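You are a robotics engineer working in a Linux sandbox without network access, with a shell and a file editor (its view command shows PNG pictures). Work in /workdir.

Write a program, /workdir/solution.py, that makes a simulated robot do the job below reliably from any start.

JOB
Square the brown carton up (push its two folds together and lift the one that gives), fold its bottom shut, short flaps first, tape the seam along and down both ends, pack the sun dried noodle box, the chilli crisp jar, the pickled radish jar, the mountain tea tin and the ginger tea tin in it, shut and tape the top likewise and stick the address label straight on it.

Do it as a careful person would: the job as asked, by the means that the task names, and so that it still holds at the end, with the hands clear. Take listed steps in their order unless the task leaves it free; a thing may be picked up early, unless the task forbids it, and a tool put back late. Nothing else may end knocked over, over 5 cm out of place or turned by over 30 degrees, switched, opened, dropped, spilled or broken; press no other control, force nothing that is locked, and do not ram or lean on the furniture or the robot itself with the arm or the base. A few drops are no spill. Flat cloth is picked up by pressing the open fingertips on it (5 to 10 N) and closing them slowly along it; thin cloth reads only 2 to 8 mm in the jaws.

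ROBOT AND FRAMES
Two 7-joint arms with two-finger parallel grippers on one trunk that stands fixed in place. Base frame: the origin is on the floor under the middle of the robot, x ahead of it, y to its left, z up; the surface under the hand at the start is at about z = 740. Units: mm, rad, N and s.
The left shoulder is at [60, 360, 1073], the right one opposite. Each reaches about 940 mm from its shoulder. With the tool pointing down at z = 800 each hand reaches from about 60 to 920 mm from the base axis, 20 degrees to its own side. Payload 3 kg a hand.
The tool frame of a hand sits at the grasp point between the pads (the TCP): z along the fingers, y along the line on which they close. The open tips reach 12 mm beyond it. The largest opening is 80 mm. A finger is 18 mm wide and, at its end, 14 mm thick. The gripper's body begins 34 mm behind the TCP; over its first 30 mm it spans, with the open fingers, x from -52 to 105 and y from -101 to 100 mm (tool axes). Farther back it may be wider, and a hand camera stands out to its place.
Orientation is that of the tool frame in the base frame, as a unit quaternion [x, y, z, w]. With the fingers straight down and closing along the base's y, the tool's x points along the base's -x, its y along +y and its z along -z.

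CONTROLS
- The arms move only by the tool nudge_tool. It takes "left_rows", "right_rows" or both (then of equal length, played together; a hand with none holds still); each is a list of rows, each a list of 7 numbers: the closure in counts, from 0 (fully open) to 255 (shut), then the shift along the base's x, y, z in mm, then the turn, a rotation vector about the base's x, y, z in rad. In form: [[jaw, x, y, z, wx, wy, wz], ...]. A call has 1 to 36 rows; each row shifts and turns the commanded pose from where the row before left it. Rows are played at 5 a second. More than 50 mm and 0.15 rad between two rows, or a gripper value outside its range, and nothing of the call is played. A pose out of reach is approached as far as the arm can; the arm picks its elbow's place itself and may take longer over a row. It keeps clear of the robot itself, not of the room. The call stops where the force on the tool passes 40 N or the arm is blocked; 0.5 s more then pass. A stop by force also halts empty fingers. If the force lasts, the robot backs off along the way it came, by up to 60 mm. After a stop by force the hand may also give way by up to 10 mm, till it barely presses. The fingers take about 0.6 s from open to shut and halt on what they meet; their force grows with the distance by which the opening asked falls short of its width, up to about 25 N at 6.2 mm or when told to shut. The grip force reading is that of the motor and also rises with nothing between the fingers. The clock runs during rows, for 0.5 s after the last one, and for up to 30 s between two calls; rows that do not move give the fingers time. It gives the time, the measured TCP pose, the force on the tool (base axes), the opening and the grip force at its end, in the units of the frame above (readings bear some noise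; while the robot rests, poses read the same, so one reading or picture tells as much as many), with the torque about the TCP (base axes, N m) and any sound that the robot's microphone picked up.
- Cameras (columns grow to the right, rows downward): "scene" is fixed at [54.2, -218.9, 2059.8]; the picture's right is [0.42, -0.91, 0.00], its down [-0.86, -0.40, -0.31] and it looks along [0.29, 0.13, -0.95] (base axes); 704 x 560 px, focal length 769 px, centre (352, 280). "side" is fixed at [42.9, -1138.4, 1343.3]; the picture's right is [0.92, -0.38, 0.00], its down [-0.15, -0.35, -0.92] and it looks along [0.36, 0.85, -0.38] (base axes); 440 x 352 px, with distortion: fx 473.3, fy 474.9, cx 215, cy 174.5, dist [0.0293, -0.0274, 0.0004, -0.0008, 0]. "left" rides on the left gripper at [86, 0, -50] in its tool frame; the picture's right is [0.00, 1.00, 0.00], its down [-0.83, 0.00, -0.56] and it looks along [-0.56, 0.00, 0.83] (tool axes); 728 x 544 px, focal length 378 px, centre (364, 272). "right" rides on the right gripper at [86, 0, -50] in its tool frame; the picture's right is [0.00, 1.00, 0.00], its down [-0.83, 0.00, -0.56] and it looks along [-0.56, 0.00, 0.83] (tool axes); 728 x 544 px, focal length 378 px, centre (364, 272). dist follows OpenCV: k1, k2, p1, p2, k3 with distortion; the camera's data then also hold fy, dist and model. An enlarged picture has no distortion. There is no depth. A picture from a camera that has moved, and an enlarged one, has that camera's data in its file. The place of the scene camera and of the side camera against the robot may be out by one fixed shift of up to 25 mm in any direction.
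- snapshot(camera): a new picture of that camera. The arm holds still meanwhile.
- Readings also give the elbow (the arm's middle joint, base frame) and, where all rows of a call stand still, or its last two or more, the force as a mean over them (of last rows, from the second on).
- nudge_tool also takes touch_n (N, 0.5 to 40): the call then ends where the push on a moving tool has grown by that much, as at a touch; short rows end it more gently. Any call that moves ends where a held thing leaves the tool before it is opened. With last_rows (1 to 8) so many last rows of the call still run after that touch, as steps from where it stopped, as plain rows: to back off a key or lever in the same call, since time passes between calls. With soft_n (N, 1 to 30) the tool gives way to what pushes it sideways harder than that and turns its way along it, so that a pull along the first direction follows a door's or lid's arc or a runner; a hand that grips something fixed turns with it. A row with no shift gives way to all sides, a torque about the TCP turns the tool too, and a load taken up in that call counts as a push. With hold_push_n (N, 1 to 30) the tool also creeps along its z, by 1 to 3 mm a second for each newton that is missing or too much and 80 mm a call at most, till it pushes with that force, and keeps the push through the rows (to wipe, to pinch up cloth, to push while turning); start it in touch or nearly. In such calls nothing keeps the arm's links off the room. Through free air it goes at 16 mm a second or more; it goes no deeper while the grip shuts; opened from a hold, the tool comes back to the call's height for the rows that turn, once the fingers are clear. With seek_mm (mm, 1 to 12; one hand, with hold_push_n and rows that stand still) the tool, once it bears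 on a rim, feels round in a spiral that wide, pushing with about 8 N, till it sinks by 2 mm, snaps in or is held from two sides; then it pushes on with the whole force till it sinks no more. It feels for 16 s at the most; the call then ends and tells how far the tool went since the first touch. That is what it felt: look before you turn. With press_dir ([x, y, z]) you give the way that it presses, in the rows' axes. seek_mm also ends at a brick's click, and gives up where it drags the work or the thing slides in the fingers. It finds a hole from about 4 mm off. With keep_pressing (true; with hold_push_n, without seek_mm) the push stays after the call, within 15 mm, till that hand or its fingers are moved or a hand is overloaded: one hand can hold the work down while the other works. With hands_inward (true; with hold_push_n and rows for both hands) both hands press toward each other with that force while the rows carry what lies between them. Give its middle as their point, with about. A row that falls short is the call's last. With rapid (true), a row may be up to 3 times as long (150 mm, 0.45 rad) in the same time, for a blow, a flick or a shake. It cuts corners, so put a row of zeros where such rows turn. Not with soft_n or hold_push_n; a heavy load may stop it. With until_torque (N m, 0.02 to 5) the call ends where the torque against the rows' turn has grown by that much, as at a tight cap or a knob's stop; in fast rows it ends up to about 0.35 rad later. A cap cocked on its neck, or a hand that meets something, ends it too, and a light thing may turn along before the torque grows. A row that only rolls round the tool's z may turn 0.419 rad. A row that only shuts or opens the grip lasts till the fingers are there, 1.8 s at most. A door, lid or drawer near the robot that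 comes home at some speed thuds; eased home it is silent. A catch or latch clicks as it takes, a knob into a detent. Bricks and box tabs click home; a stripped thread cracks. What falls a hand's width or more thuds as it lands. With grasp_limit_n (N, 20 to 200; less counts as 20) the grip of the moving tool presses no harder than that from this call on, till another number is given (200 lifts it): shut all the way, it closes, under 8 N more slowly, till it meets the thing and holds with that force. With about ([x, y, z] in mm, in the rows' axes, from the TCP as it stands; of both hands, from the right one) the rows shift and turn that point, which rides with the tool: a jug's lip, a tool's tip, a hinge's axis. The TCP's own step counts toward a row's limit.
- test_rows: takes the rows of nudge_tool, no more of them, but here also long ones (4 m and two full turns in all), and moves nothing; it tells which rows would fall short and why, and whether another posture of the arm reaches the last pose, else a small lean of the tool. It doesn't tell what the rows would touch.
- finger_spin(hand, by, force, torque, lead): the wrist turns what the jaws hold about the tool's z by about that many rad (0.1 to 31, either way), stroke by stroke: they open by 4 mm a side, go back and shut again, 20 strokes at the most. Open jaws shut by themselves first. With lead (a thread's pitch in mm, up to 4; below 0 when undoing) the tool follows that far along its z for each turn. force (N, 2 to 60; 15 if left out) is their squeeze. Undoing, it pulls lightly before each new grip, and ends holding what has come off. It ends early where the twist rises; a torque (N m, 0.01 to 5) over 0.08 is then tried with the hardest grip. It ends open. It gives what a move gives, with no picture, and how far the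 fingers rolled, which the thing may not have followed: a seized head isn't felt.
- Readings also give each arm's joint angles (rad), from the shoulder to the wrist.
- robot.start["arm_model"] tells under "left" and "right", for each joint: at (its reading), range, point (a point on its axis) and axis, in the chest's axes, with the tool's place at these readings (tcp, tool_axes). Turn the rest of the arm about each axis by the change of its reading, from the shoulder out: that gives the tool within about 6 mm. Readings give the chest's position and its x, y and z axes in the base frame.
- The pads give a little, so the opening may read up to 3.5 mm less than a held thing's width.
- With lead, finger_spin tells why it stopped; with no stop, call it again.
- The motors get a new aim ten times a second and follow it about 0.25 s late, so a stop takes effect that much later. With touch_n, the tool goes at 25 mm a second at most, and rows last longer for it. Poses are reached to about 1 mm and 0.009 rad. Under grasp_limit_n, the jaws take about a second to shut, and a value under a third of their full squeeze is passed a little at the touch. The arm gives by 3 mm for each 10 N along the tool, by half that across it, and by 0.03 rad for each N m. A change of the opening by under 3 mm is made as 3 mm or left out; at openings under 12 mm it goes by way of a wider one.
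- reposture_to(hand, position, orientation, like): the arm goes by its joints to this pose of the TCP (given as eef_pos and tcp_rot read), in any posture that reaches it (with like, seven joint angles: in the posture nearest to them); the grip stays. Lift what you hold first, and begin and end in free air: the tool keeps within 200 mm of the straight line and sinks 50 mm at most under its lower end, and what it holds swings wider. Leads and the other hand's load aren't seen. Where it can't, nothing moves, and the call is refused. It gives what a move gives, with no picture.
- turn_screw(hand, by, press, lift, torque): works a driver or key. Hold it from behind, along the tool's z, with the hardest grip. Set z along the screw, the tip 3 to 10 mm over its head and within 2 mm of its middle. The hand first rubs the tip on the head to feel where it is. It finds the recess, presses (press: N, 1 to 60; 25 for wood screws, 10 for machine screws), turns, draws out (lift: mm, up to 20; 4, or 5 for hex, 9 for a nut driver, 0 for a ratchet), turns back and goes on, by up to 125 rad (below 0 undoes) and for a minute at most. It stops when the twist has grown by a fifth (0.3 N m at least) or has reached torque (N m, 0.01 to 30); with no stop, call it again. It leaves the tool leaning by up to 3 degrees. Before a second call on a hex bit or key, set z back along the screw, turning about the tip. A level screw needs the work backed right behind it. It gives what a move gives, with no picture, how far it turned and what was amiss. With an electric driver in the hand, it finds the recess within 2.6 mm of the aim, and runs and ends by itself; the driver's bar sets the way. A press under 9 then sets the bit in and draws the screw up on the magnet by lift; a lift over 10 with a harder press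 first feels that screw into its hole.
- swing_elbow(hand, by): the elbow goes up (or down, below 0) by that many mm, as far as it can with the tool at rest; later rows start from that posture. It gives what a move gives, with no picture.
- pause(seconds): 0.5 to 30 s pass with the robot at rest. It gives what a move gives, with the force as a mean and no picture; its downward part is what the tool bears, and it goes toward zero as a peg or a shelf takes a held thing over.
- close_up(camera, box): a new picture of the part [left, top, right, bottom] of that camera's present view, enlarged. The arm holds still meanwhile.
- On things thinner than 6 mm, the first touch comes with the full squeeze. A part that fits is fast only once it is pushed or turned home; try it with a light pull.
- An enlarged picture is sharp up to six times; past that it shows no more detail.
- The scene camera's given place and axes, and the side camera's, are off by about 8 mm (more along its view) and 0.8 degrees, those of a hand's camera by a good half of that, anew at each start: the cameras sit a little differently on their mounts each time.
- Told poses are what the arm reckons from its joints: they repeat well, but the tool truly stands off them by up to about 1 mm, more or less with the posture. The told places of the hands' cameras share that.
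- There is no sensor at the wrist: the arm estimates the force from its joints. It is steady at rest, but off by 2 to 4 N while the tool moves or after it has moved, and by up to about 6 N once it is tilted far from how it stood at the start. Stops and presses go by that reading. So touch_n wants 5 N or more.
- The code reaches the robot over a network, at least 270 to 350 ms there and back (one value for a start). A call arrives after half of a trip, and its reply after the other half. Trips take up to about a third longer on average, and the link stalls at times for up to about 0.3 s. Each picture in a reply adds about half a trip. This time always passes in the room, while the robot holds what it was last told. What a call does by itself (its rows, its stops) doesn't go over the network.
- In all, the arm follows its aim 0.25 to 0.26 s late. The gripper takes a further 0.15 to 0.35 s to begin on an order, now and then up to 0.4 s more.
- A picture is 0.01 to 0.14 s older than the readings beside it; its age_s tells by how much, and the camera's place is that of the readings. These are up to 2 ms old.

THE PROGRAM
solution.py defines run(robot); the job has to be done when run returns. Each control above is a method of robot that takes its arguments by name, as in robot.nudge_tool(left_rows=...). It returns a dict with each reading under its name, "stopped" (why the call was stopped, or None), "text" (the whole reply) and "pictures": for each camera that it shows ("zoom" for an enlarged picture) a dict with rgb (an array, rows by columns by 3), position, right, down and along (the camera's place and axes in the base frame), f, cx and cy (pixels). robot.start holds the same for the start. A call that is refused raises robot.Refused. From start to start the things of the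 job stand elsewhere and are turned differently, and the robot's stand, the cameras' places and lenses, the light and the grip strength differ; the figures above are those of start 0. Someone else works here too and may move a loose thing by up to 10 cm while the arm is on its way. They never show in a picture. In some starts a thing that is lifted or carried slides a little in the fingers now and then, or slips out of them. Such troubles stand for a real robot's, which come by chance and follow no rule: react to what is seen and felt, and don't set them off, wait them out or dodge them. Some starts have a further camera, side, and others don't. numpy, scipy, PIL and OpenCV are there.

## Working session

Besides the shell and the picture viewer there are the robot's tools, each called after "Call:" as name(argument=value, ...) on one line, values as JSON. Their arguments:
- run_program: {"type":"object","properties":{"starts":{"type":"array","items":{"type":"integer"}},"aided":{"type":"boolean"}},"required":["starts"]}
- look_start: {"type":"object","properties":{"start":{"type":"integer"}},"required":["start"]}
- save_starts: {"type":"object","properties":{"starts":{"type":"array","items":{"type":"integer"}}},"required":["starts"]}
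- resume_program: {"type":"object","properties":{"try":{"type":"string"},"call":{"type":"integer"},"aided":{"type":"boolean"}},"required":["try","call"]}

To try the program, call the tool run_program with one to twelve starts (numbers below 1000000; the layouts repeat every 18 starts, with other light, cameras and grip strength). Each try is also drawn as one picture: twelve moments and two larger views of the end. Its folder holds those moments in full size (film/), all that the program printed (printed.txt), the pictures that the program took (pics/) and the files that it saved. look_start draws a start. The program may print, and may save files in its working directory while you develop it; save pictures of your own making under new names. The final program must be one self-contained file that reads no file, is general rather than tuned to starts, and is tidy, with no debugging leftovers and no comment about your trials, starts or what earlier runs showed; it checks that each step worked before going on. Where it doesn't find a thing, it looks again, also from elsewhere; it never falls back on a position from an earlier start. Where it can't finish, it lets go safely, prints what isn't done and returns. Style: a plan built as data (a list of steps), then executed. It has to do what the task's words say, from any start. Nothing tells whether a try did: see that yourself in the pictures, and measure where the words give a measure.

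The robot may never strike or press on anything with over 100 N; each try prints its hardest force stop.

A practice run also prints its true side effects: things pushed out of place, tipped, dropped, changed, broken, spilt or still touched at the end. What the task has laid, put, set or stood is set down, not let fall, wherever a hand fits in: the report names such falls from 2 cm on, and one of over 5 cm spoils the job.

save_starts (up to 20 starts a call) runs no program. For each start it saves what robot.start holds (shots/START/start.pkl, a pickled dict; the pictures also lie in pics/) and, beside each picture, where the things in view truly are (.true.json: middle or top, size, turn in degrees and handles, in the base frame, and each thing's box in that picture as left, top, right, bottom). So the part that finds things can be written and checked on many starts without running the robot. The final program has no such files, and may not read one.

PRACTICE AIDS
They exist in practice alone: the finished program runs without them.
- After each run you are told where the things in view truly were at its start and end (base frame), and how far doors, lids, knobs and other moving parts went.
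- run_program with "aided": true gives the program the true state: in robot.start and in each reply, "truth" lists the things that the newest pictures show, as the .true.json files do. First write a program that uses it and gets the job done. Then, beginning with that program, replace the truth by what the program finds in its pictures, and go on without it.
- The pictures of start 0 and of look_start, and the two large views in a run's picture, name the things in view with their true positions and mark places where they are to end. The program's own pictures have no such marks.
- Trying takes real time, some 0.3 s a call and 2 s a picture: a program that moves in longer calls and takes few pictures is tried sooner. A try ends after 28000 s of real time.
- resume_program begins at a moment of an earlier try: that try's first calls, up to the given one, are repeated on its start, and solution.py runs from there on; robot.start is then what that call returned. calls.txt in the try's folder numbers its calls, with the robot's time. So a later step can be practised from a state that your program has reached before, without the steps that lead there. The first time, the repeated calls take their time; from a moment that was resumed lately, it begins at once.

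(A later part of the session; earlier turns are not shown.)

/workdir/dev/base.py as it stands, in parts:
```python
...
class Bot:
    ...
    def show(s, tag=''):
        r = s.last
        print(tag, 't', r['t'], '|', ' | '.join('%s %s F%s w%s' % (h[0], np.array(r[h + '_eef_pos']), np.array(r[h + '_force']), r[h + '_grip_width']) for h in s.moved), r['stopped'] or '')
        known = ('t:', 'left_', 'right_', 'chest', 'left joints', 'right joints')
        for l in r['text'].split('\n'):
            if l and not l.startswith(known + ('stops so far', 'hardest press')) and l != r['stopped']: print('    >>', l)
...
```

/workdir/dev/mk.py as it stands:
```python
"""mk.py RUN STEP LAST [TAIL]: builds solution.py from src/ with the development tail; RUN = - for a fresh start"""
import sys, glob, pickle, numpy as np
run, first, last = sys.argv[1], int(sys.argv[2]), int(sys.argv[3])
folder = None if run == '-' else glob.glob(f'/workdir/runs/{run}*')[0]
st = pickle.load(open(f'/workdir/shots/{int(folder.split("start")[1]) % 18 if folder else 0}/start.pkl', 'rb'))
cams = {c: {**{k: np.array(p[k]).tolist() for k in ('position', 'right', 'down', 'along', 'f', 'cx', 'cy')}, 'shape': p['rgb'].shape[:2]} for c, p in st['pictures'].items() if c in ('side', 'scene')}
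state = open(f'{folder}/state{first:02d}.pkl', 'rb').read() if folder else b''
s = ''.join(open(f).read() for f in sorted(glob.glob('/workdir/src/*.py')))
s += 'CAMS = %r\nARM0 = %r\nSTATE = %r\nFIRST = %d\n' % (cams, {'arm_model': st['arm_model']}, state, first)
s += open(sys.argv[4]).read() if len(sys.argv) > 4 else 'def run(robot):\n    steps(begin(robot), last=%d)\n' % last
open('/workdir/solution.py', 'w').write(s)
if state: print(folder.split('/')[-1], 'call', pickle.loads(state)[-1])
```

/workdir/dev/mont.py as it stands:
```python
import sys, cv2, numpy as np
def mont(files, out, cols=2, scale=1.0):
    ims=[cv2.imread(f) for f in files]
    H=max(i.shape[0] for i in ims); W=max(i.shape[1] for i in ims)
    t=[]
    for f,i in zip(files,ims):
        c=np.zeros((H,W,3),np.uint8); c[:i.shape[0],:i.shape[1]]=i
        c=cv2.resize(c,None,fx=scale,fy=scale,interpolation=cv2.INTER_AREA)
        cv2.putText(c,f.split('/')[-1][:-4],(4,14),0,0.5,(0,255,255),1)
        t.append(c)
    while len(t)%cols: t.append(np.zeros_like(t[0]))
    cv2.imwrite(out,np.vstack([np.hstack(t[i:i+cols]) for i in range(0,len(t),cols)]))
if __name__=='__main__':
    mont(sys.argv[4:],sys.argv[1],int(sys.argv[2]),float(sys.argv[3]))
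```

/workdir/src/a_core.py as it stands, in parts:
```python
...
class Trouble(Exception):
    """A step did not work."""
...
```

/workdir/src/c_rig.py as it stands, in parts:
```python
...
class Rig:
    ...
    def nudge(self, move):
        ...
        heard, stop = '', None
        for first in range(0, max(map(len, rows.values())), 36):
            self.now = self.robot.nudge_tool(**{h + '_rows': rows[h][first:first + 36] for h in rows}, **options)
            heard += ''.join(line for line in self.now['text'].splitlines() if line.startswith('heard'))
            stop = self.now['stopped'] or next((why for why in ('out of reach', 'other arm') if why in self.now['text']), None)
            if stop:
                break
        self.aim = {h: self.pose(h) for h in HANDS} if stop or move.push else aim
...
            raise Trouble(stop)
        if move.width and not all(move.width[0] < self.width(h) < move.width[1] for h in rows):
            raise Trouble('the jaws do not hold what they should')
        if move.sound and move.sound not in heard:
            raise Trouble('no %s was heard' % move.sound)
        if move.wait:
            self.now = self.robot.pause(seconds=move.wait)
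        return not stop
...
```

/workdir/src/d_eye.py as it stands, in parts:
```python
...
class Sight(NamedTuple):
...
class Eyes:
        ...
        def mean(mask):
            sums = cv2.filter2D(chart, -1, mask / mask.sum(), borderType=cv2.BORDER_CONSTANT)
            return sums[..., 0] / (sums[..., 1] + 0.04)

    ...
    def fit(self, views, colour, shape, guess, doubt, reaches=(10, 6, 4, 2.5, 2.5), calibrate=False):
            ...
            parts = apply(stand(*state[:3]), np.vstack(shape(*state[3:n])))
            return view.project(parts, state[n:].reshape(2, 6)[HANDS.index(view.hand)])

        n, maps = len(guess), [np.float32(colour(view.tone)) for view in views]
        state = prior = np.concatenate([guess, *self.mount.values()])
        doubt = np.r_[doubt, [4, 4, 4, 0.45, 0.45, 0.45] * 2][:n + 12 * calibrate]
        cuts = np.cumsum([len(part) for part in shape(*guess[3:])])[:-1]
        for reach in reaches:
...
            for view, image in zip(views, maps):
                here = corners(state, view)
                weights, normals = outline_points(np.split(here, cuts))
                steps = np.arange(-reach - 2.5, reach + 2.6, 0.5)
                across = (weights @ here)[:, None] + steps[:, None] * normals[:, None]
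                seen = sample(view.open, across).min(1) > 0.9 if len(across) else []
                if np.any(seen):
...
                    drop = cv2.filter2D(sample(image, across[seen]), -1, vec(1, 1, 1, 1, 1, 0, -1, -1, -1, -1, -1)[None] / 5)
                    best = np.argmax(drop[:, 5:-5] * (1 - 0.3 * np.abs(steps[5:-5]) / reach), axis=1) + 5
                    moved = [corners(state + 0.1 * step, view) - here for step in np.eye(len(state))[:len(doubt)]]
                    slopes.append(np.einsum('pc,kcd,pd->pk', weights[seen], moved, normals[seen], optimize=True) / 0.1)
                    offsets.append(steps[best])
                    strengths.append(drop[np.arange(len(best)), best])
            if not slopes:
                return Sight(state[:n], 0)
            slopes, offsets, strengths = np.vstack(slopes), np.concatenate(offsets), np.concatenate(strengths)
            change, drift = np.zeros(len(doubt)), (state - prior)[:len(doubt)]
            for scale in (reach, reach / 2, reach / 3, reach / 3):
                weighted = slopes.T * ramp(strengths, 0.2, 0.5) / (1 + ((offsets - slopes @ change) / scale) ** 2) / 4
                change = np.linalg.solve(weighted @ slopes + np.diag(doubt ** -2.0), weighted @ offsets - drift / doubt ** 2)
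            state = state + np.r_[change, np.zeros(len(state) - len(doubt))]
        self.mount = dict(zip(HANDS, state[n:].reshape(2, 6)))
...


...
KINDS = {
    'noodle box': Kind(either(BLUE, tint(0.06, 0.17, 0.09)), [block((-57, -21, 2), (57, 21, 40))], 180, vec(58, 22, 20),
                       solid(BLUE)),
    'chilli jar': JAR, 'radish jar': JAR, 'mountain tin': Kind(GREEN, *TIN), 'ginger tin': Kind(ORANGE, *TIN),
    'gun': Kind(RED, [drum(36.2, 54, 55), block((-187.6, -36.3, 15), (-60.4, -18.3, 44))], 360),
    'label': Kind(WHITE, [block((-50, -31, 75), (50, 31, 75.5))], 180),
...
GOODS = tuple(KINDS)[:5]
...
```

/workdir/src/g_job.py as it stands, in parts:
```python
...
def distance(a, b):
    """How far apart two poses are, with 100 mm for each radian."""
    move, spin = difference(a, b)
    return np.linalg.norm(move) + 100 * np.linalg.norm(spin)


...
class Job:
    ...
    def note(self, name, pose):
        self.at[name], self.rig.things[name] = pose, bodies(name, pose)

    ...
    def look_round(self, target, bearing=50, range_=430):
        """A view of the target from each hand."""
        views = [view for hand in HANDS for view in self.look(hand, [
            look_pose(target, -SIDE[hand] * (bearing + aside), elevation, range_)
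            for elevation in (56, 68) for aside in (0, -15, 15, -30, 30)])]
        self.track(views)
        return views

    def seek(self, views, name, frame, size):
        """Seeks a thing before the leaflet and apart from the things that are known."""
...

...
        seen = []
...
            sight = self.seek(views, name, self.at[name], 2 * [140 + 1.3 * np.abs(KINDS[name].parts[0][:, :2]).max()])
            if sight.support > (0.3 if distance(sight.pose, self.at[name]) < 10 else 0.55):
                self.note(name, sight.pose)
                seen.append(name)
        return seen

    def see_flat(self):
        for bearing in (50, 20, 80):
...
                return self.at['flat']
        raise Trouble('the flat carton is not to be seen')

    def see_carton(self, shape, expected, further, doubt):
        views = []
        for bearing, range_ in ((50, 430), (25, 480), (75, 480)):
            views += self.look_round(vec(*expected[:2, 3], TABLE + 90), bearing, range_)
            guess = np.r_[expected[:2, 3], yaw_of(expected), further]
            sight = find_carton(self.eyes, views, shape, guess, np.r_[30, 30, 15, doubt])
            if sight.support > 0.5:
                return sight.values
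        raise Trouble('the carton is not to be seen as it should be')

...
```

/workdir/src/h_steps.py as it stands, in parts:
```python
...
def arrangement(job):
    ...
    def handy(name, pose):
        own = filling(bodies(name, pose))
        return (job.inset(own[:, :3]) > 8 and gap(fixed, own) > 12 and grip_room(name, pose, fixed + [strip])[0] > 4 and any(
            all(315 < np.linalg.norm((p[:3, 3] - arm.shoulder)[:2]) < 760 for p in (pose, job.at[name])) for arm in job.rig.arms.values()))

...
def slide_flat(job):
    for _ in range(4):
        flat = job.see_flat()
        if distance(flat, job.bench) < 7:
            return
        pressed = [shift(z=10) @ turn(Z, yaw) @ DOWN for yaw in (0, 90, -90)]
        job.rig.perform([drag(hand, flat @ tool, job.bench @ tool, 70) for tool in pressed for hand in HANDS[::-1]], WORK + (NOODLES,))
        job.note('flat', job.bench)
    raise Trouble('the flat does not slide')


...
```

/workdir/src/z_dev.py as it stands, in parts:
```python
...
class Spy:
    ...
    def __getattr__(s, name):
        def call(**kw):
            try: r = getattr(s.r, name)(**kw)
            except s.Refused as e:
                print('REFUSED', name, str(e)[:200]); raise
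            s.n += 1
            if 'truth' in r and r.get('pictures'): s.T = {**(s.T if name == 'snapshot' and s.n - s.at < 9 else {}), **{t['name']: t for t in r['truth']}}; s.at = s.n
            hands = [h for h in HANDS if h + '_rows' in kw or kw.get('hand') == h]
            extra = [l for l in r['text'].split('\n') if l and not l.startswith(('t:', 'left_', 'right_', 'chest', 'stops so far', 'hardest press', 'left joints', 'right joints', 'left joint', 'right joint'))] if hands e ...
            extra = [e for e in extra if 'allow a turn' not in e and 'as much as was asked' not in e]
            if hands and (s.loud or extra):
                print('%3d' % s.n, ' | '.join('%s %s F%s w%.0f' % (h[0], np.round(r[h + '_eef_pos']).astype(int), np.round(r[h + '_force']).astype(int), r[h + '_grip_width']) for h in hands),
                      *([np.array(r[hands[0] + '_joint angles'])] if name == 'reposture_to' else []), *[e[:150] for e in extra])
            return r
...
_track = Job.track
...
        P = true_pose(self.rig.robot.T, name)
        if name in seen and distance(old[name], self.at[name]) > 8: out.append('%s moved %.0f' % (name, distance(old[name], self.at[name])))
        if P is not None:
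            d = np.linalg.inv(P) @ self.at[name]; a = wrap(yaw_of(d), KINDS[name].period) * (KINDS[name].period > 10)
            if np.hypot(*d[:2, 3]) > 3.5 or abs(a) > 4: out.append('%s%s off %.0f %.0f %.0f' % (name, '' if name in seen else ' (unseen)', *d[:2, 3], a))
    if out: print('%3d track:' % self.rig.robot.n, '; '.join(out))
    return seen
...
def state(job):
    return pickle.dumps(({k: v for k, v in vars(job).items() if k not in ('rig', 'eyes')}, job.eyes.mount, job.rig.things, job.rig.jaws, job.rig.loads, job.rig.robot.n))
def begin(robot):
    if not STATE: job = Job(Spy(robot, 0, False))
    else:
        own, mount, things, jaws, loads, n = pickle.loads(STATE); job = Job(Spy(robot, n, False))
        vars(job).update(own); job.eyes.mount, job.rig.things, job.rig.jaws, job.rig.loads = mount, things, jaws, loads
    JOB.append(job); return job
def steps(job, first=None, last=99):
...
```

Call:
run_program(starts=[11], aided=true)

```text
start 11: the program ran to its end; ended at 198 s after 100 calls; force stops 0; side effects: gp radish is still touched; picture: runs/087_start11/film.png
truly, at the start (base frame, mm): brown carton middle [378.0, -52.0, 742.0], turned -90.0 degrees; sun dried noodle box middle [630.0, -45.0, 760.0], turned -90.0 degrees; brown carton inside top [336.0, -52.0, 813.0], turned -90.0 degrees; chilli crisp jar middle [311.0, 208.0, 772.0], turned -33.0 degrees; pickled radish jar middle [332.0, 110.0, 772.0], turned 99.0 degrees; mountain tea tin middle [460.0, 184.0, 774.0], turned -88.0 degrees; ginger tea tin middle [518.0, 116.0, 774.0], turned -79.0 degrees; address label middle [625.0, 143.0, 815.0], turned -86.0 degrees; carton leaflet middle [774.0, -150.0, 873.0], turned -90.0 degrees; brown carton back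 top flap middle [462.0, -192.0, 751.0], turned to 0.0 degrees (shut 90.0, open 0.0); red tape gun middle [500.0, -369.0, 769.0], turned 7.0 degrees; brown carton right top flap middle [458.0, -222.0, 744.0], turned to -0.0 degrees (shut 90.0, open 0.0); brown carton front top flap middle [461.0, -52.0, 742.0], turned to 0.0 degrees (shut 90.0, open 0.0); brown carton left top flap middle [457.0, -22.0, 748.0], turned to 0.0 degrees (shut 90.0, open 0.0); brown carton back wall middle [378.0, -192.0, 751.0], turned to 178.0 degrees (shut 90.0, open 0.0); brown carton right wall middle [378.0, -222.0, 744.0], turned to 2.0 degrees (shut 90.0, open 0.0)
truly, at the end (base frame, mm): brown carton middle [378.0, -52.0, 742.0], turned -90.0 degrees; sun dried noodle box middle [630.0, -45.0, 760.0], turned -90.0 degrees; brown carton inside top [336.0, -52.0, 813.0], turned -90.0 degrees; chilli crisp jar middle [311.0, 208.0, 772.0], turned -33.0 degrees; pickled radish jar middle [292.0, 127.0, 772.0], turned 99.0 degrees; mountain tea tin middle [485.0, 187.0, 774.0], turned -90.0 degrees; ginger tea tin middle [553.0, 220.0, 774.0], turned 0.0 degrees; address label middle [625.0, 143.0, 815.0], turned -86.0 degrees; brown carton left bottom flap middle [298.0, -22.0, 748.0], turned to 0.0 degrees (shut 90.0, open 0.0); brown carton left wall middle [378.0, -22.0, 748.0], turned to 2.0 degrees (shut 90.0, open 0.0); brown carton front bottom flap middle [294.0, -52.0, 742.0], turned to 0.0 degrees (shut 90.0, open 0.0); brown carton left top flap middle [457.0, -22.0, 748.0], turned to 0.0 degrees (shut 90.0, open 0.0); brown carton front top flap middle [461.0, -52.0, 742.0], turned to 0.0 degrees (shut 90.0, open 0.0); brown carton back bottom flap middle [294.0,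 -192.0, 751.0], turned to 0.0 degrees (shut 90.0, open 0.0); brown carton back wall middle [378.0, -192.0, 751.0], turned to 178.0 degrees (shut 90.0, open 0.0); brown carton right bottom flap middle [298.0, -222.0, 744.0], turned to -0.0 degrees (shut 90.0, open 0.0)
truly, parts that move: brown carton back top flap turns from 90 (shut) to 0 (open) degrees: 0 at the start, 0 to 0 on the way, 0 at the end; brown carton right top flap turns from 90 (shut) to 0 (open) degrees: -0 at the start, -0 to -0 on the way, -0 at the end; brown carton front top flap turns from 90 (shut) to 0 (open) degrees: 0 at the start, 0 to 0 on the way, 0 at the end; brown carton left top flap turns from 90 (shut) to 0 (open) degrees: 0 at the start, 0 to 0 on the way, 0 at the end; brown carton back wall turns from 90 (shut) to 0 (open) degrees: 178 at the start, 178 to 178 on the way, 178 at the end; brown carton right wall turns from 90 (shut) to 0 (open) degrees: 2 at the start, 2 to 2 on the way, 2 at the end; brown carton back bottom flap turns from 90 (shut) to 0 (open) degrees: 0 at the start, 0 to 0 on the way, 0 at the end; brown carton right bottom flap turns from 90 (shut) to 0 (open) degrees: -0 at the start, -0 to -0 on the way, -0 at the end
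== 0 look over the table (call 0)
== 1 choose a place for squaring up (call 57)
== 2 put the goods aside (call 57)
 64 track: flat moved 226; flat off -50 49 -90
 78 track: flat moved 10; flat off -53 57 89
 93 track: flat moved 13; flat off -46 53 -88; ginger tin moved 9
 99 r [292 128 798] F[0 0 1] w49 stopped in row 8 (right hand): the force on the tool changed by as much as was asked; the commanded pose now lies on the row's line, as far along as t
TROUBLE stopped in row 8 (right hand): the force on the tool changed by as much as was asked; the commanded pose now lies on the row's line, as far along as the tool got
100 SNAP
```

```bash
cd /workdir; python3 - <<'EOF'
s=open('src/c_rig.py').read()
s=s.replace("if stop and not (move.touch and 'touch' in stop):","if stop and not (move.touch and 'as much as was asked' in stop):")
open('src/c_rig.py','w').write(s)
s=open('src/h_steps.py').read()
s=s.replace("all(np.linalg.norm((p[:3, 3] - arm.shoulder)[:2]) < 760 for","all(315 < np.linalg.norm((p[:3, 3] - arm.shoulder)[:2]) < 760 for")
open('src/h_steps.py','w').write(s)
s=open('src/g_job.py').read()
old=s[s.index("    def track(self, views):"):s.index("    def see_carton(")]
new='''    def track(self, views, names=GOODS + ('gun', 'label')):
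        """Notes where these things are now. Gives the names of those that the views show."""
        seen = []
        for name in [name for name in names if name in self.at]:
            sight = self.seek(views, name, self.at[name], 2 * [140 + 1.3 * np.abs(KINDS[name].parts[0][:, :2]).max()])
            if sight.support > (0.3 if distance(sight.pose, self.at[name]) < 10 else 0.55):
                self.note(name, sight.pose)
                seen.append(name)
        return seen

    def see_flat(self):
        for bearing in (50, 20, 80):
            if self.track(self.look_round(self.at['flat'][:3, 3], bearing), ['flat']):
                return self.at['flat']
        raise Trouble('the flat carton is not to be seen')

'''
s=s.replace(old,new)
open('src/g_job.py','w').write(s)
s=open('src/z_dev.py').read()
s=s.replace("def track(self, views):\n    old = dict(self.at); seen = _track(self, views); out = []\n    for name in self.at:","def track(self, views, *names):\n    old = dict(self.at); seen = _track(self, views, *names); out = []\n    for name in [n for n in self.at if (n == 'flat') == bool(names)]:")
s=s.replace("if 'allow a turn' not in e]","if 'allow a turn' not in e and 'as much as was asked' not in e]")
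open('src/z_dev.py','w').write(s)
s=open('src/d_eye.py').read()
s=s.replace("            slopes, offsets, strengths = [], [], []\n","            slopes, offsets, strengths, whole = [], [], [], 0\n")
s=s.replace("                if np.any(seen):\n","                if np.any(seen):\n                    whole = max(whole, len(seen))\n")
s=s.replace("        return Sight(state[:n], np.mean((strengths > 0.3) & (np.abs(offsets - slopes @ change) < 1.6)))","        shown = (strengths > 0.3) & (np.abs(offsets - slopes @ change) < 1.6)\n        return Sight(state[:n], shown.sum() / max(len(shown), 0.8 * whole))")
open('src/d_eye.py','w').write(s)
EOF
cat runs/087_start11/calls.txt | cut -c1-150 | sed -n '1,20p;55,70p'; python3 dev/mk.py 087 2 9
```

```text
1 1.1 s nudge_tool
2 3.8 s reposture_to
3 5.2 s reposture_to
4 7.1 s reposture_to
5 8.2 s nudge_tool
6 8.6 s snapshot
7 10.9 s reposture_to
8 13.0 s reposture_to
9 14.0 s nudge_tool
10 14.4 s snapshot
11 16.7 s reposture_to
12 17.7 s nudge_tool
13 18.1 s snapshot
14 20.9 s reposture_to
15 23.2 s reposture_to
16 25.6 s reposture_to
17 27.1 s reposture_to
18 28.1 s nudge_tool
19 28.5 s snapshot
20 30.8 s reposture_to
55 90.3 s reposture_to
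56 91.3 s nudge_tool
57 91.7 s snapshot
58 117.6 s reposture_to
59 119.7 s reposture_to
60 121.8 s reposture_to
61 123.1 s reposture_to
62 124.2 s nudge_tool
63 126.0 s nudge_tool
64 126.4 s snapshot
65 129.4 s nudge_tool
66 131.2 s nudge_tool
67 133.2 s nudge_tool
68 134.2 s nudge_tool
69 138.9 s nudge_tool
70 141.4 s nudge_tool
087_start11 call 57
```

Call:
resume_program(try="087_start11", call=57, aided=true)

```text
start 11: the program ran to its end; ended at 206 s after 57 calls; force stops 1, the hardest at 40 N; side effects: none; picture: runs/088_start11/film.png
truly, at the start (base frame, mm): brown carton middle [378.0, -52.0, 742.0], turned -90.0 degrees; sun dried noodle box middle [630.0, -45.0, 760.0], turned -90.0 degrees; brown carton inside top [336.0, -52.0, 813.0], turned -90.0 degrees; chilli crisp jar middle [311.0, 208.0, 772.0], turned -33.0 degrees; pickled radish jar middle [332.0, 110.0, 772.0], turned 99.0 degrees; mountain tea tin middle [460.0, 184.0, 774.0], turned -88.0 degrees; ginger tea tin middle [518.0, 116.0, 774.0], turned -79.0 degrees; address label middle [625.0, 143.0, 815.0], turned -86.0 degrees; carton leaflet middle [774.0, -150.0, 873.0], turned -90.0 degrees; brown carton back top flap middle [462.0, -192.0, 751.0], turned to 0.0 degrees (shut 90.0, open 0.0); red tape gun middle [500.0, -369.0, 769.0], turned 7.0 degrees; brown carton right top flap middle [458.0, -222.0, 744.0], turned to -0.0 degrees (shut 90.0, open 0.0); brown carton front top flap middle [461.0, -52.0, 742.0], turned to 0.0 degrees (shut 90.0, open 0.0); brown carton left top flap middle [457.0, -22.0, 748.0], turned to 0.0 degrees (shut 90.0, open 0.0); brown carton back wall middle [378.0, -192.0, 751.0], turned to 178.0 degrees (shut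 90.0, open 0.0); brown carton right wall middle [378.0, -222.0, 744.0], turned to 2.0 degrees (shut 90.0, open 0.0)
truly, at the end (base frame, mm): brown carton middle [378.0, -52.0, 742.0], turned -90.0 degrees; sun dried noodle box middle [630.0, -45.0, 760.0], turned -90.0 degrees; brown carton inside top [335.0, -52.0, 813.0], turned -90.0 degrees; chilli crisp jar middle [311.0, 208.0, 772.0], turned -33.0 degrees; pickled radish jar middle [293.0, 138.0, 772.0], turned 99.0 degrees; mountain tea tin middle [485.0, 218.0, 774.0], turned -90.0 degrees; ginger tea tin middle [556.0, 207.0, 774.0], turned 90.0 degrees; address label middle [625.0, 143.0, 815.0], turned -86.0 degrees; brown carton back wall middle [378.0, -192.0, 751.0], turned to 178.0 degrees (shut 90.0, open 0.0); brown carton left wall middle [378.0, -22.0, 748.0], turned to 2.0 degrees (shut 90.0, open 0.0); brown carton right wall middle [378.0, -223.0, 744.0], turned to 2.0 degrees (shut 90.0, open 0.0); brown carton back bottom flap middle [294.0, -192.0, 751.0], turned to 0.0 degrees (shut 90.0, open 0.0); brown carton front bottom flap middle [294.0, -52.0, 742.0], turned to 0.0 degrees (shut 90.0, open 0.0); brown carton back top flap middle [462.0, -192.0, 751.0], turned to 0.0 degrees (shut 90.0, open 0.0); brown carton front top flap middle [461.0, -52.0, 742.0], turned to 0.0 degrees (shut 90.0, open 0.0); brown carton left bottom flap middle [298.0, -22.0, 748.0], turned to 0.0 degrees (shut 90.0, open 0.0)
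truly, parts that move: brown carton back top flap turns from 90 (shut) to 0 (open) degrees: 0 at the start, 0 to 0 on the way, 0 at the end; brown carton right top flap turns from 90 (shut) to 0 (open) degrees: -0 at the start, -0 to -0 on the way, -0 at the end; brown carton front top flap turns from 90 (shut) to 0 (open) degrees: 0 at the start, 0 to 0 on the way, 0 at the end; brown carton left top flap turns from 90 (shut) to 0 (open) degrees: 0 at the start, 0 to 0 on the way, 0 at the end; brown carton back wall turns from 90 (shut) to 0 (open) degrees: 178 at the start, 178 to 178 on the way, 178 at the end; brown carton right wall turns from 90 (shut) to 0 (open) degrees: 2 at the start, 2 to 2 on the way, 2 at the end; brown carton back bottom flap turns from 90 (shut) to 0 (open) degrees: 0 at the start, 0 to 0 on the way, 0 at the end; brown carton right bottom flap turns from 90 (shut) to 0 (open) degrees: -0 at the start, -0 to -0 on the way, -0 at the end
== 2 put the goods aside (call 57)
== 3 slide the flat into place (call 99)
113 l [ 376 -121  764] F[2 0 0] w70 stopped in row 6 (left hand): the force on the tool passed its limit at 40 N (the readings are from after the stop); the commanded pose is now the mea
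TROUBLE stopped in row 6 (left hand): the force on the tool passed its limit at 40 N (the readings are from after the stop); the commanded pose is now the measured one
114 SNAP
```

```bash
cd /workdir; sed -i 's/pressed = \[shift(z=10) @ turn/pressed = [shift(z=24) @ turn/' src/h_steps.py; cat > /tmp/t.py <<'EOF'
def run(robot):
    job=begin(robot); job.rig.robot.loud=False
    f=job.rig.nudge
    def nudge(m):
        job.rig.robot.loud=bool(m.push); r=f(m); job.rig.robot.loud=False; return r
    job.rig.nudge=nudge
    steps(job,last=9)
EOF
python3 dev/mk.py 088 3 9 /tmp/t.py
```

```text
088_start11 call 99
```

Call:
resume_program(try="088_start11", call=99, aided=true)

```text
start 11: the program ran to its end; ended at 329 s after 83 calls; force stops 0; side effects: none; picture: runs/089_start11/film.png
truly, at the start (base frame, mm): brown carton middle [378.0, -52.0, 742.0], turned -90.0 degrees; sun dried noodle box middle [630.0, -45.0, 760.0], turned -90.0 degrees; brown carton inside top [336.0, -52.0, 813.0], turned -90.0 degrees; chilli crisp jar middle [311.0, 208.0, 772.0], turned -33.0 degrees; pickled radish jar middle [332.0, 110.0, 772.0], turned 99.0 degrees; mountain tea tin middle [460.0, 184.0, 774.0], turned -88.0 degrees; ginger tea tin middle [518.0, 116.0, 774.0], turned -79.0 degrees; address label middle [625.0, 143.0, 815.0], turned -86.0 degrees; carton leaflet middle [774.0, -150.0, 873.0], turned -90.0 degrees; brown carton back top flap middle [462.0, -192.0, 751.0], turned to 0.0 degrees (shut 90.0, open 0.0); red tape gun middle [500.0, -369.0, 769.0], turned 7.0 degrees; brown carton right top flap middle [458.0, -222.0, 744.0], turned to -0.0 degrees (shut 90.0, open 0.0); brown carton front top flap middle [461.0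, -52.0, 742.0], turned to 0.0 degrees (shut 90.0, open 0.0); brown carton left top flap middle [457.0, -22.0, 748.0], turned to 0.0 degrees (shut 90.0, open 0.0); brown carton back wall middle [378.0, -192.0, 751.0], turned to 178.0 degrees (shut 90.0, open 0.0); brown carton right wall middle [378.0, -222.0, 744.0], turned to 2.0 degrees (shut 90.0, open 0.0)
truly, at the end (base frame, mm): sun dried noodle box middle [591.0, -43.0, 760.0], turned -89.0 degrees; brown carton inside top [388.0, -13.0, 813.0], turned -90.0 degrees; chilli crisp jar middle [311.0, 208.0, 772.0], turned -33.0 degrees; pickled radish jar middle [293.0, 138.0, 772.0], turned 101.0 degrees; mountain tea tin middle [486.0, 217.0, 774.0], turned -90.0 degrees; ginger tea tin middle [517.0, 109.0, 774.0], turned -81.0 degrees; address label middle [625.0, 143.0, 815.0], turned -86.0 degrees; carton leaflet middle [774.0, -150.0, 873.0], turned -90.0 degrees; brown carton left top flap middle [510.0, 16.0, 748.0], turned to 0.0 degrees (shut 90.0, open 0.0); brown carton front top flap middle [514.0, -14.0, 742.0], turned to 0.0 degrees (shut 90.0, open 0.0); brown carton back top flap middle [514.0, -154.0, 751.0], turned to 0.0 degrees (shut 90.0, open 0.0); label feeder middle [658.0, 145.0, 777.0], turned -86.0 degrees; brown carton left wall middle [430.0, 17.0, 748.0], turned to 2.0 degrees (shut 90.0, open 0.0); brown carton right top flap middle [510.0, -184.0, 744.0], turned to -0.0 degrees (shut 90.0, open 0.0); brown carton back wall middle [430.0, -154.0, 751.0], turned to 178.0 degrees (shut 90.0, open 0.0); brown carton right wall middle [430.0, -184.0, 744.0], turned to 2.0 degrees (shut 90.0, open 0.0)
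truly, parts that move: brown carton back top flap turns from 90 (shut) to 0 (open) degrees: 0 at the start, 0 to 0 on the way, 0 at the end; brown carton right top flap turns from 90 (shut) to 0 (open) degrees: -0 at the start, -0 to -0 on the way, -0 at the end; brown carton front top flap turns from 90 (shut) to 0 (open) degrees: 0 at the start, 0 to 0 on the way, 0 at the end; brown carton left top flap turns from 90 (shut) to 0 (open) degrees: 0 at the start, 0 to 0 on the way, 0 at the end; brown carton back wall turns from 90 (shut) to 0 (open) degrees: 178 at the start, 178 to 178 on the way, 178 at the end; brown carton right wall turns from 90 (shut) to 0 (open) degrees: 2 at the start, 2 to 2 on the way, 2 at the end; brown carton left wall turns from 90 (shut) to 0 (open) degrees: 2 at the start, 2 to 2 on the way, 2 at the end; brown carton left bottom flap turns from 90 (shut) to 0 (open) degrees: 0 at the start, 0 to 0 on the way, 0 at the end
== 3 slide the flat into place (call 99)
107 track: ginger tin moved 143
114 l [ 376 -121  764] F[0 2 8] w70
115 l [429 -81 764] F[ 1 -3  4] w70
127 track: gun moved 10; gun off -0 3 -5; chilli jar off 4 -3 0; ginger tin moved 10
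127 track: flat moved 12
133 r [427 -88 764] F[ 0 -1  7] w70
134 r [430 -80 765] F[-1 -2  8] w70
148 track: gun moved 9; gun off -0 3 -10; chilli jar off 4 -3 0
== 4 draw the noodle box away from the leaflet (call 148)
155 track: gun (unseen) off -0 3 -10; chilli jar (unseen) off 4 -3 0
157 l [630 -46 792] F[ 1 -2  3] w60
158 l [592 -44 791] F[4 1 6] w60
161 track: gun (unseen) off -0 3 -10; noodle box moved 33; noodle box off -0 5 -0; chilli jar (unseen) off 4 -3 0
165 track: gun (unseen) off -0 3 -10; chilli jar (unseen) off 4 -3 0
167 l [590 -44 792] F[-2  1  6] w60
168 l [590 -44 792] F[-3 -1  6] w60
171 track: gun (unseen) off -0 3 -10; noodle box off -0 6 0; chilli jar (unseen) off 4 -3 0
175 track: gun (unseen) off -0 3 -10; chilli jar (unseen) off 4 -3 0
177 l [590 -44 792] F[-3  1  7] w60
178 l [590 -44 792] F[-2 -1  7] w60
181 track: gun (unseen) off -0 3 -10; noodle box off -0 6 -0; chilli jar (unseen) off 4 -3 0
TROUBLE the noodle box does not slide
182 SNAP
```

```bash
cd /workdir; sed -n '84,110p' runs/089_start11/calls.txt | tr '\n' ';'; echo; sed -n '84,110p' runs/088_start11/calls.txt | tr '\n' ';'; ls runs/089_start11/pics/*.png | tr '\n' ' '; python3 dev/mont.py pics/m.png 3 0.8 $(ls runs/089_start11/pics/*.png | sed -n '1,2p;7,10p')
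```

```text
84 147.3 s nudge_tool;85 149.9 s reposture_to;86 151.1 s reposture_to;87 153.6 s reposture_to;88 154.6 s nudge_tool;89 156.5 s nudge_tool;90 156.8 s snapshot;91 159.5 s nudge_tool;92 161.3 s nudge_tool;93 163.3 s nudge_tool;94 164.3 s nudge_tool;95 167.4 s nudge_tool;96 170.2 s nudge_tool;97 171.8 s nudge_tool;98 173.4 s nudge_tool;99 175.5 s nudge_tool;100 177.4 s reposture_to;101 178.9 s nudge_tool;102 179.3 s snapshot;103 182.0 s reposture_to;104 183.7 s reposture_to;105 186.0 s reposture_to;106 187.7 s nudge_tool;107 188.0 s snapshot;108 191.8 s reposture_to;109 194.0 s reposture_to;110 195.6 s reposture_to;
84 152.5 s nudge_tool;85 155.1 s reposture_to;86 156.3 s reposture_to;87 158.7 s reposture_to;88 159.7 s nudge_tool;89 161.6 s nudge_tool;90 161.9 s snapshot;91 164.6 s nudge_tool;92 166.4 s nudge_tool;93 168.3 s nudge_tool;94 169.4 s nudge_tool;95 172.5 s nudge_tool;96 174.9 s nudge_tool;97 176.5 s nudge_tool;98 178.1 s nudge_tool;99 180.2 s nudge_tool;100 181.9 s reposture_to;101 183.5 s nudge_tool;102 183.9 s snapshot;103 186.6 s reposture_to;104 188.3 s reposture_to;105 190.6 s reposture_to;106 192.2 s nudge_tool;107 192.6 s snapshot;108 196.4 s reposture_to;109 198.7 s reposture_to;110 200.5 s reposture_to;runs/089_start11/pics/130_left.png runs/089_start11/pics/136_right.png runs/089_start11/pics/153_left.png runs/089_start11/pics/159_right.png runs/089_start11/pics/176_left.png runs/089_start11/pics/183_right.png runs/089_start11/pics/191_left.png runs/089_start11/pics/198_left.png runs/089_start11/pics/202_left.png runs/089_start11/pics/209_left.png runs/089_start11/pics/213_left.png runs/089_start11/pics/220_left.png runs/089_start11/pics/221_scene.png 
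```

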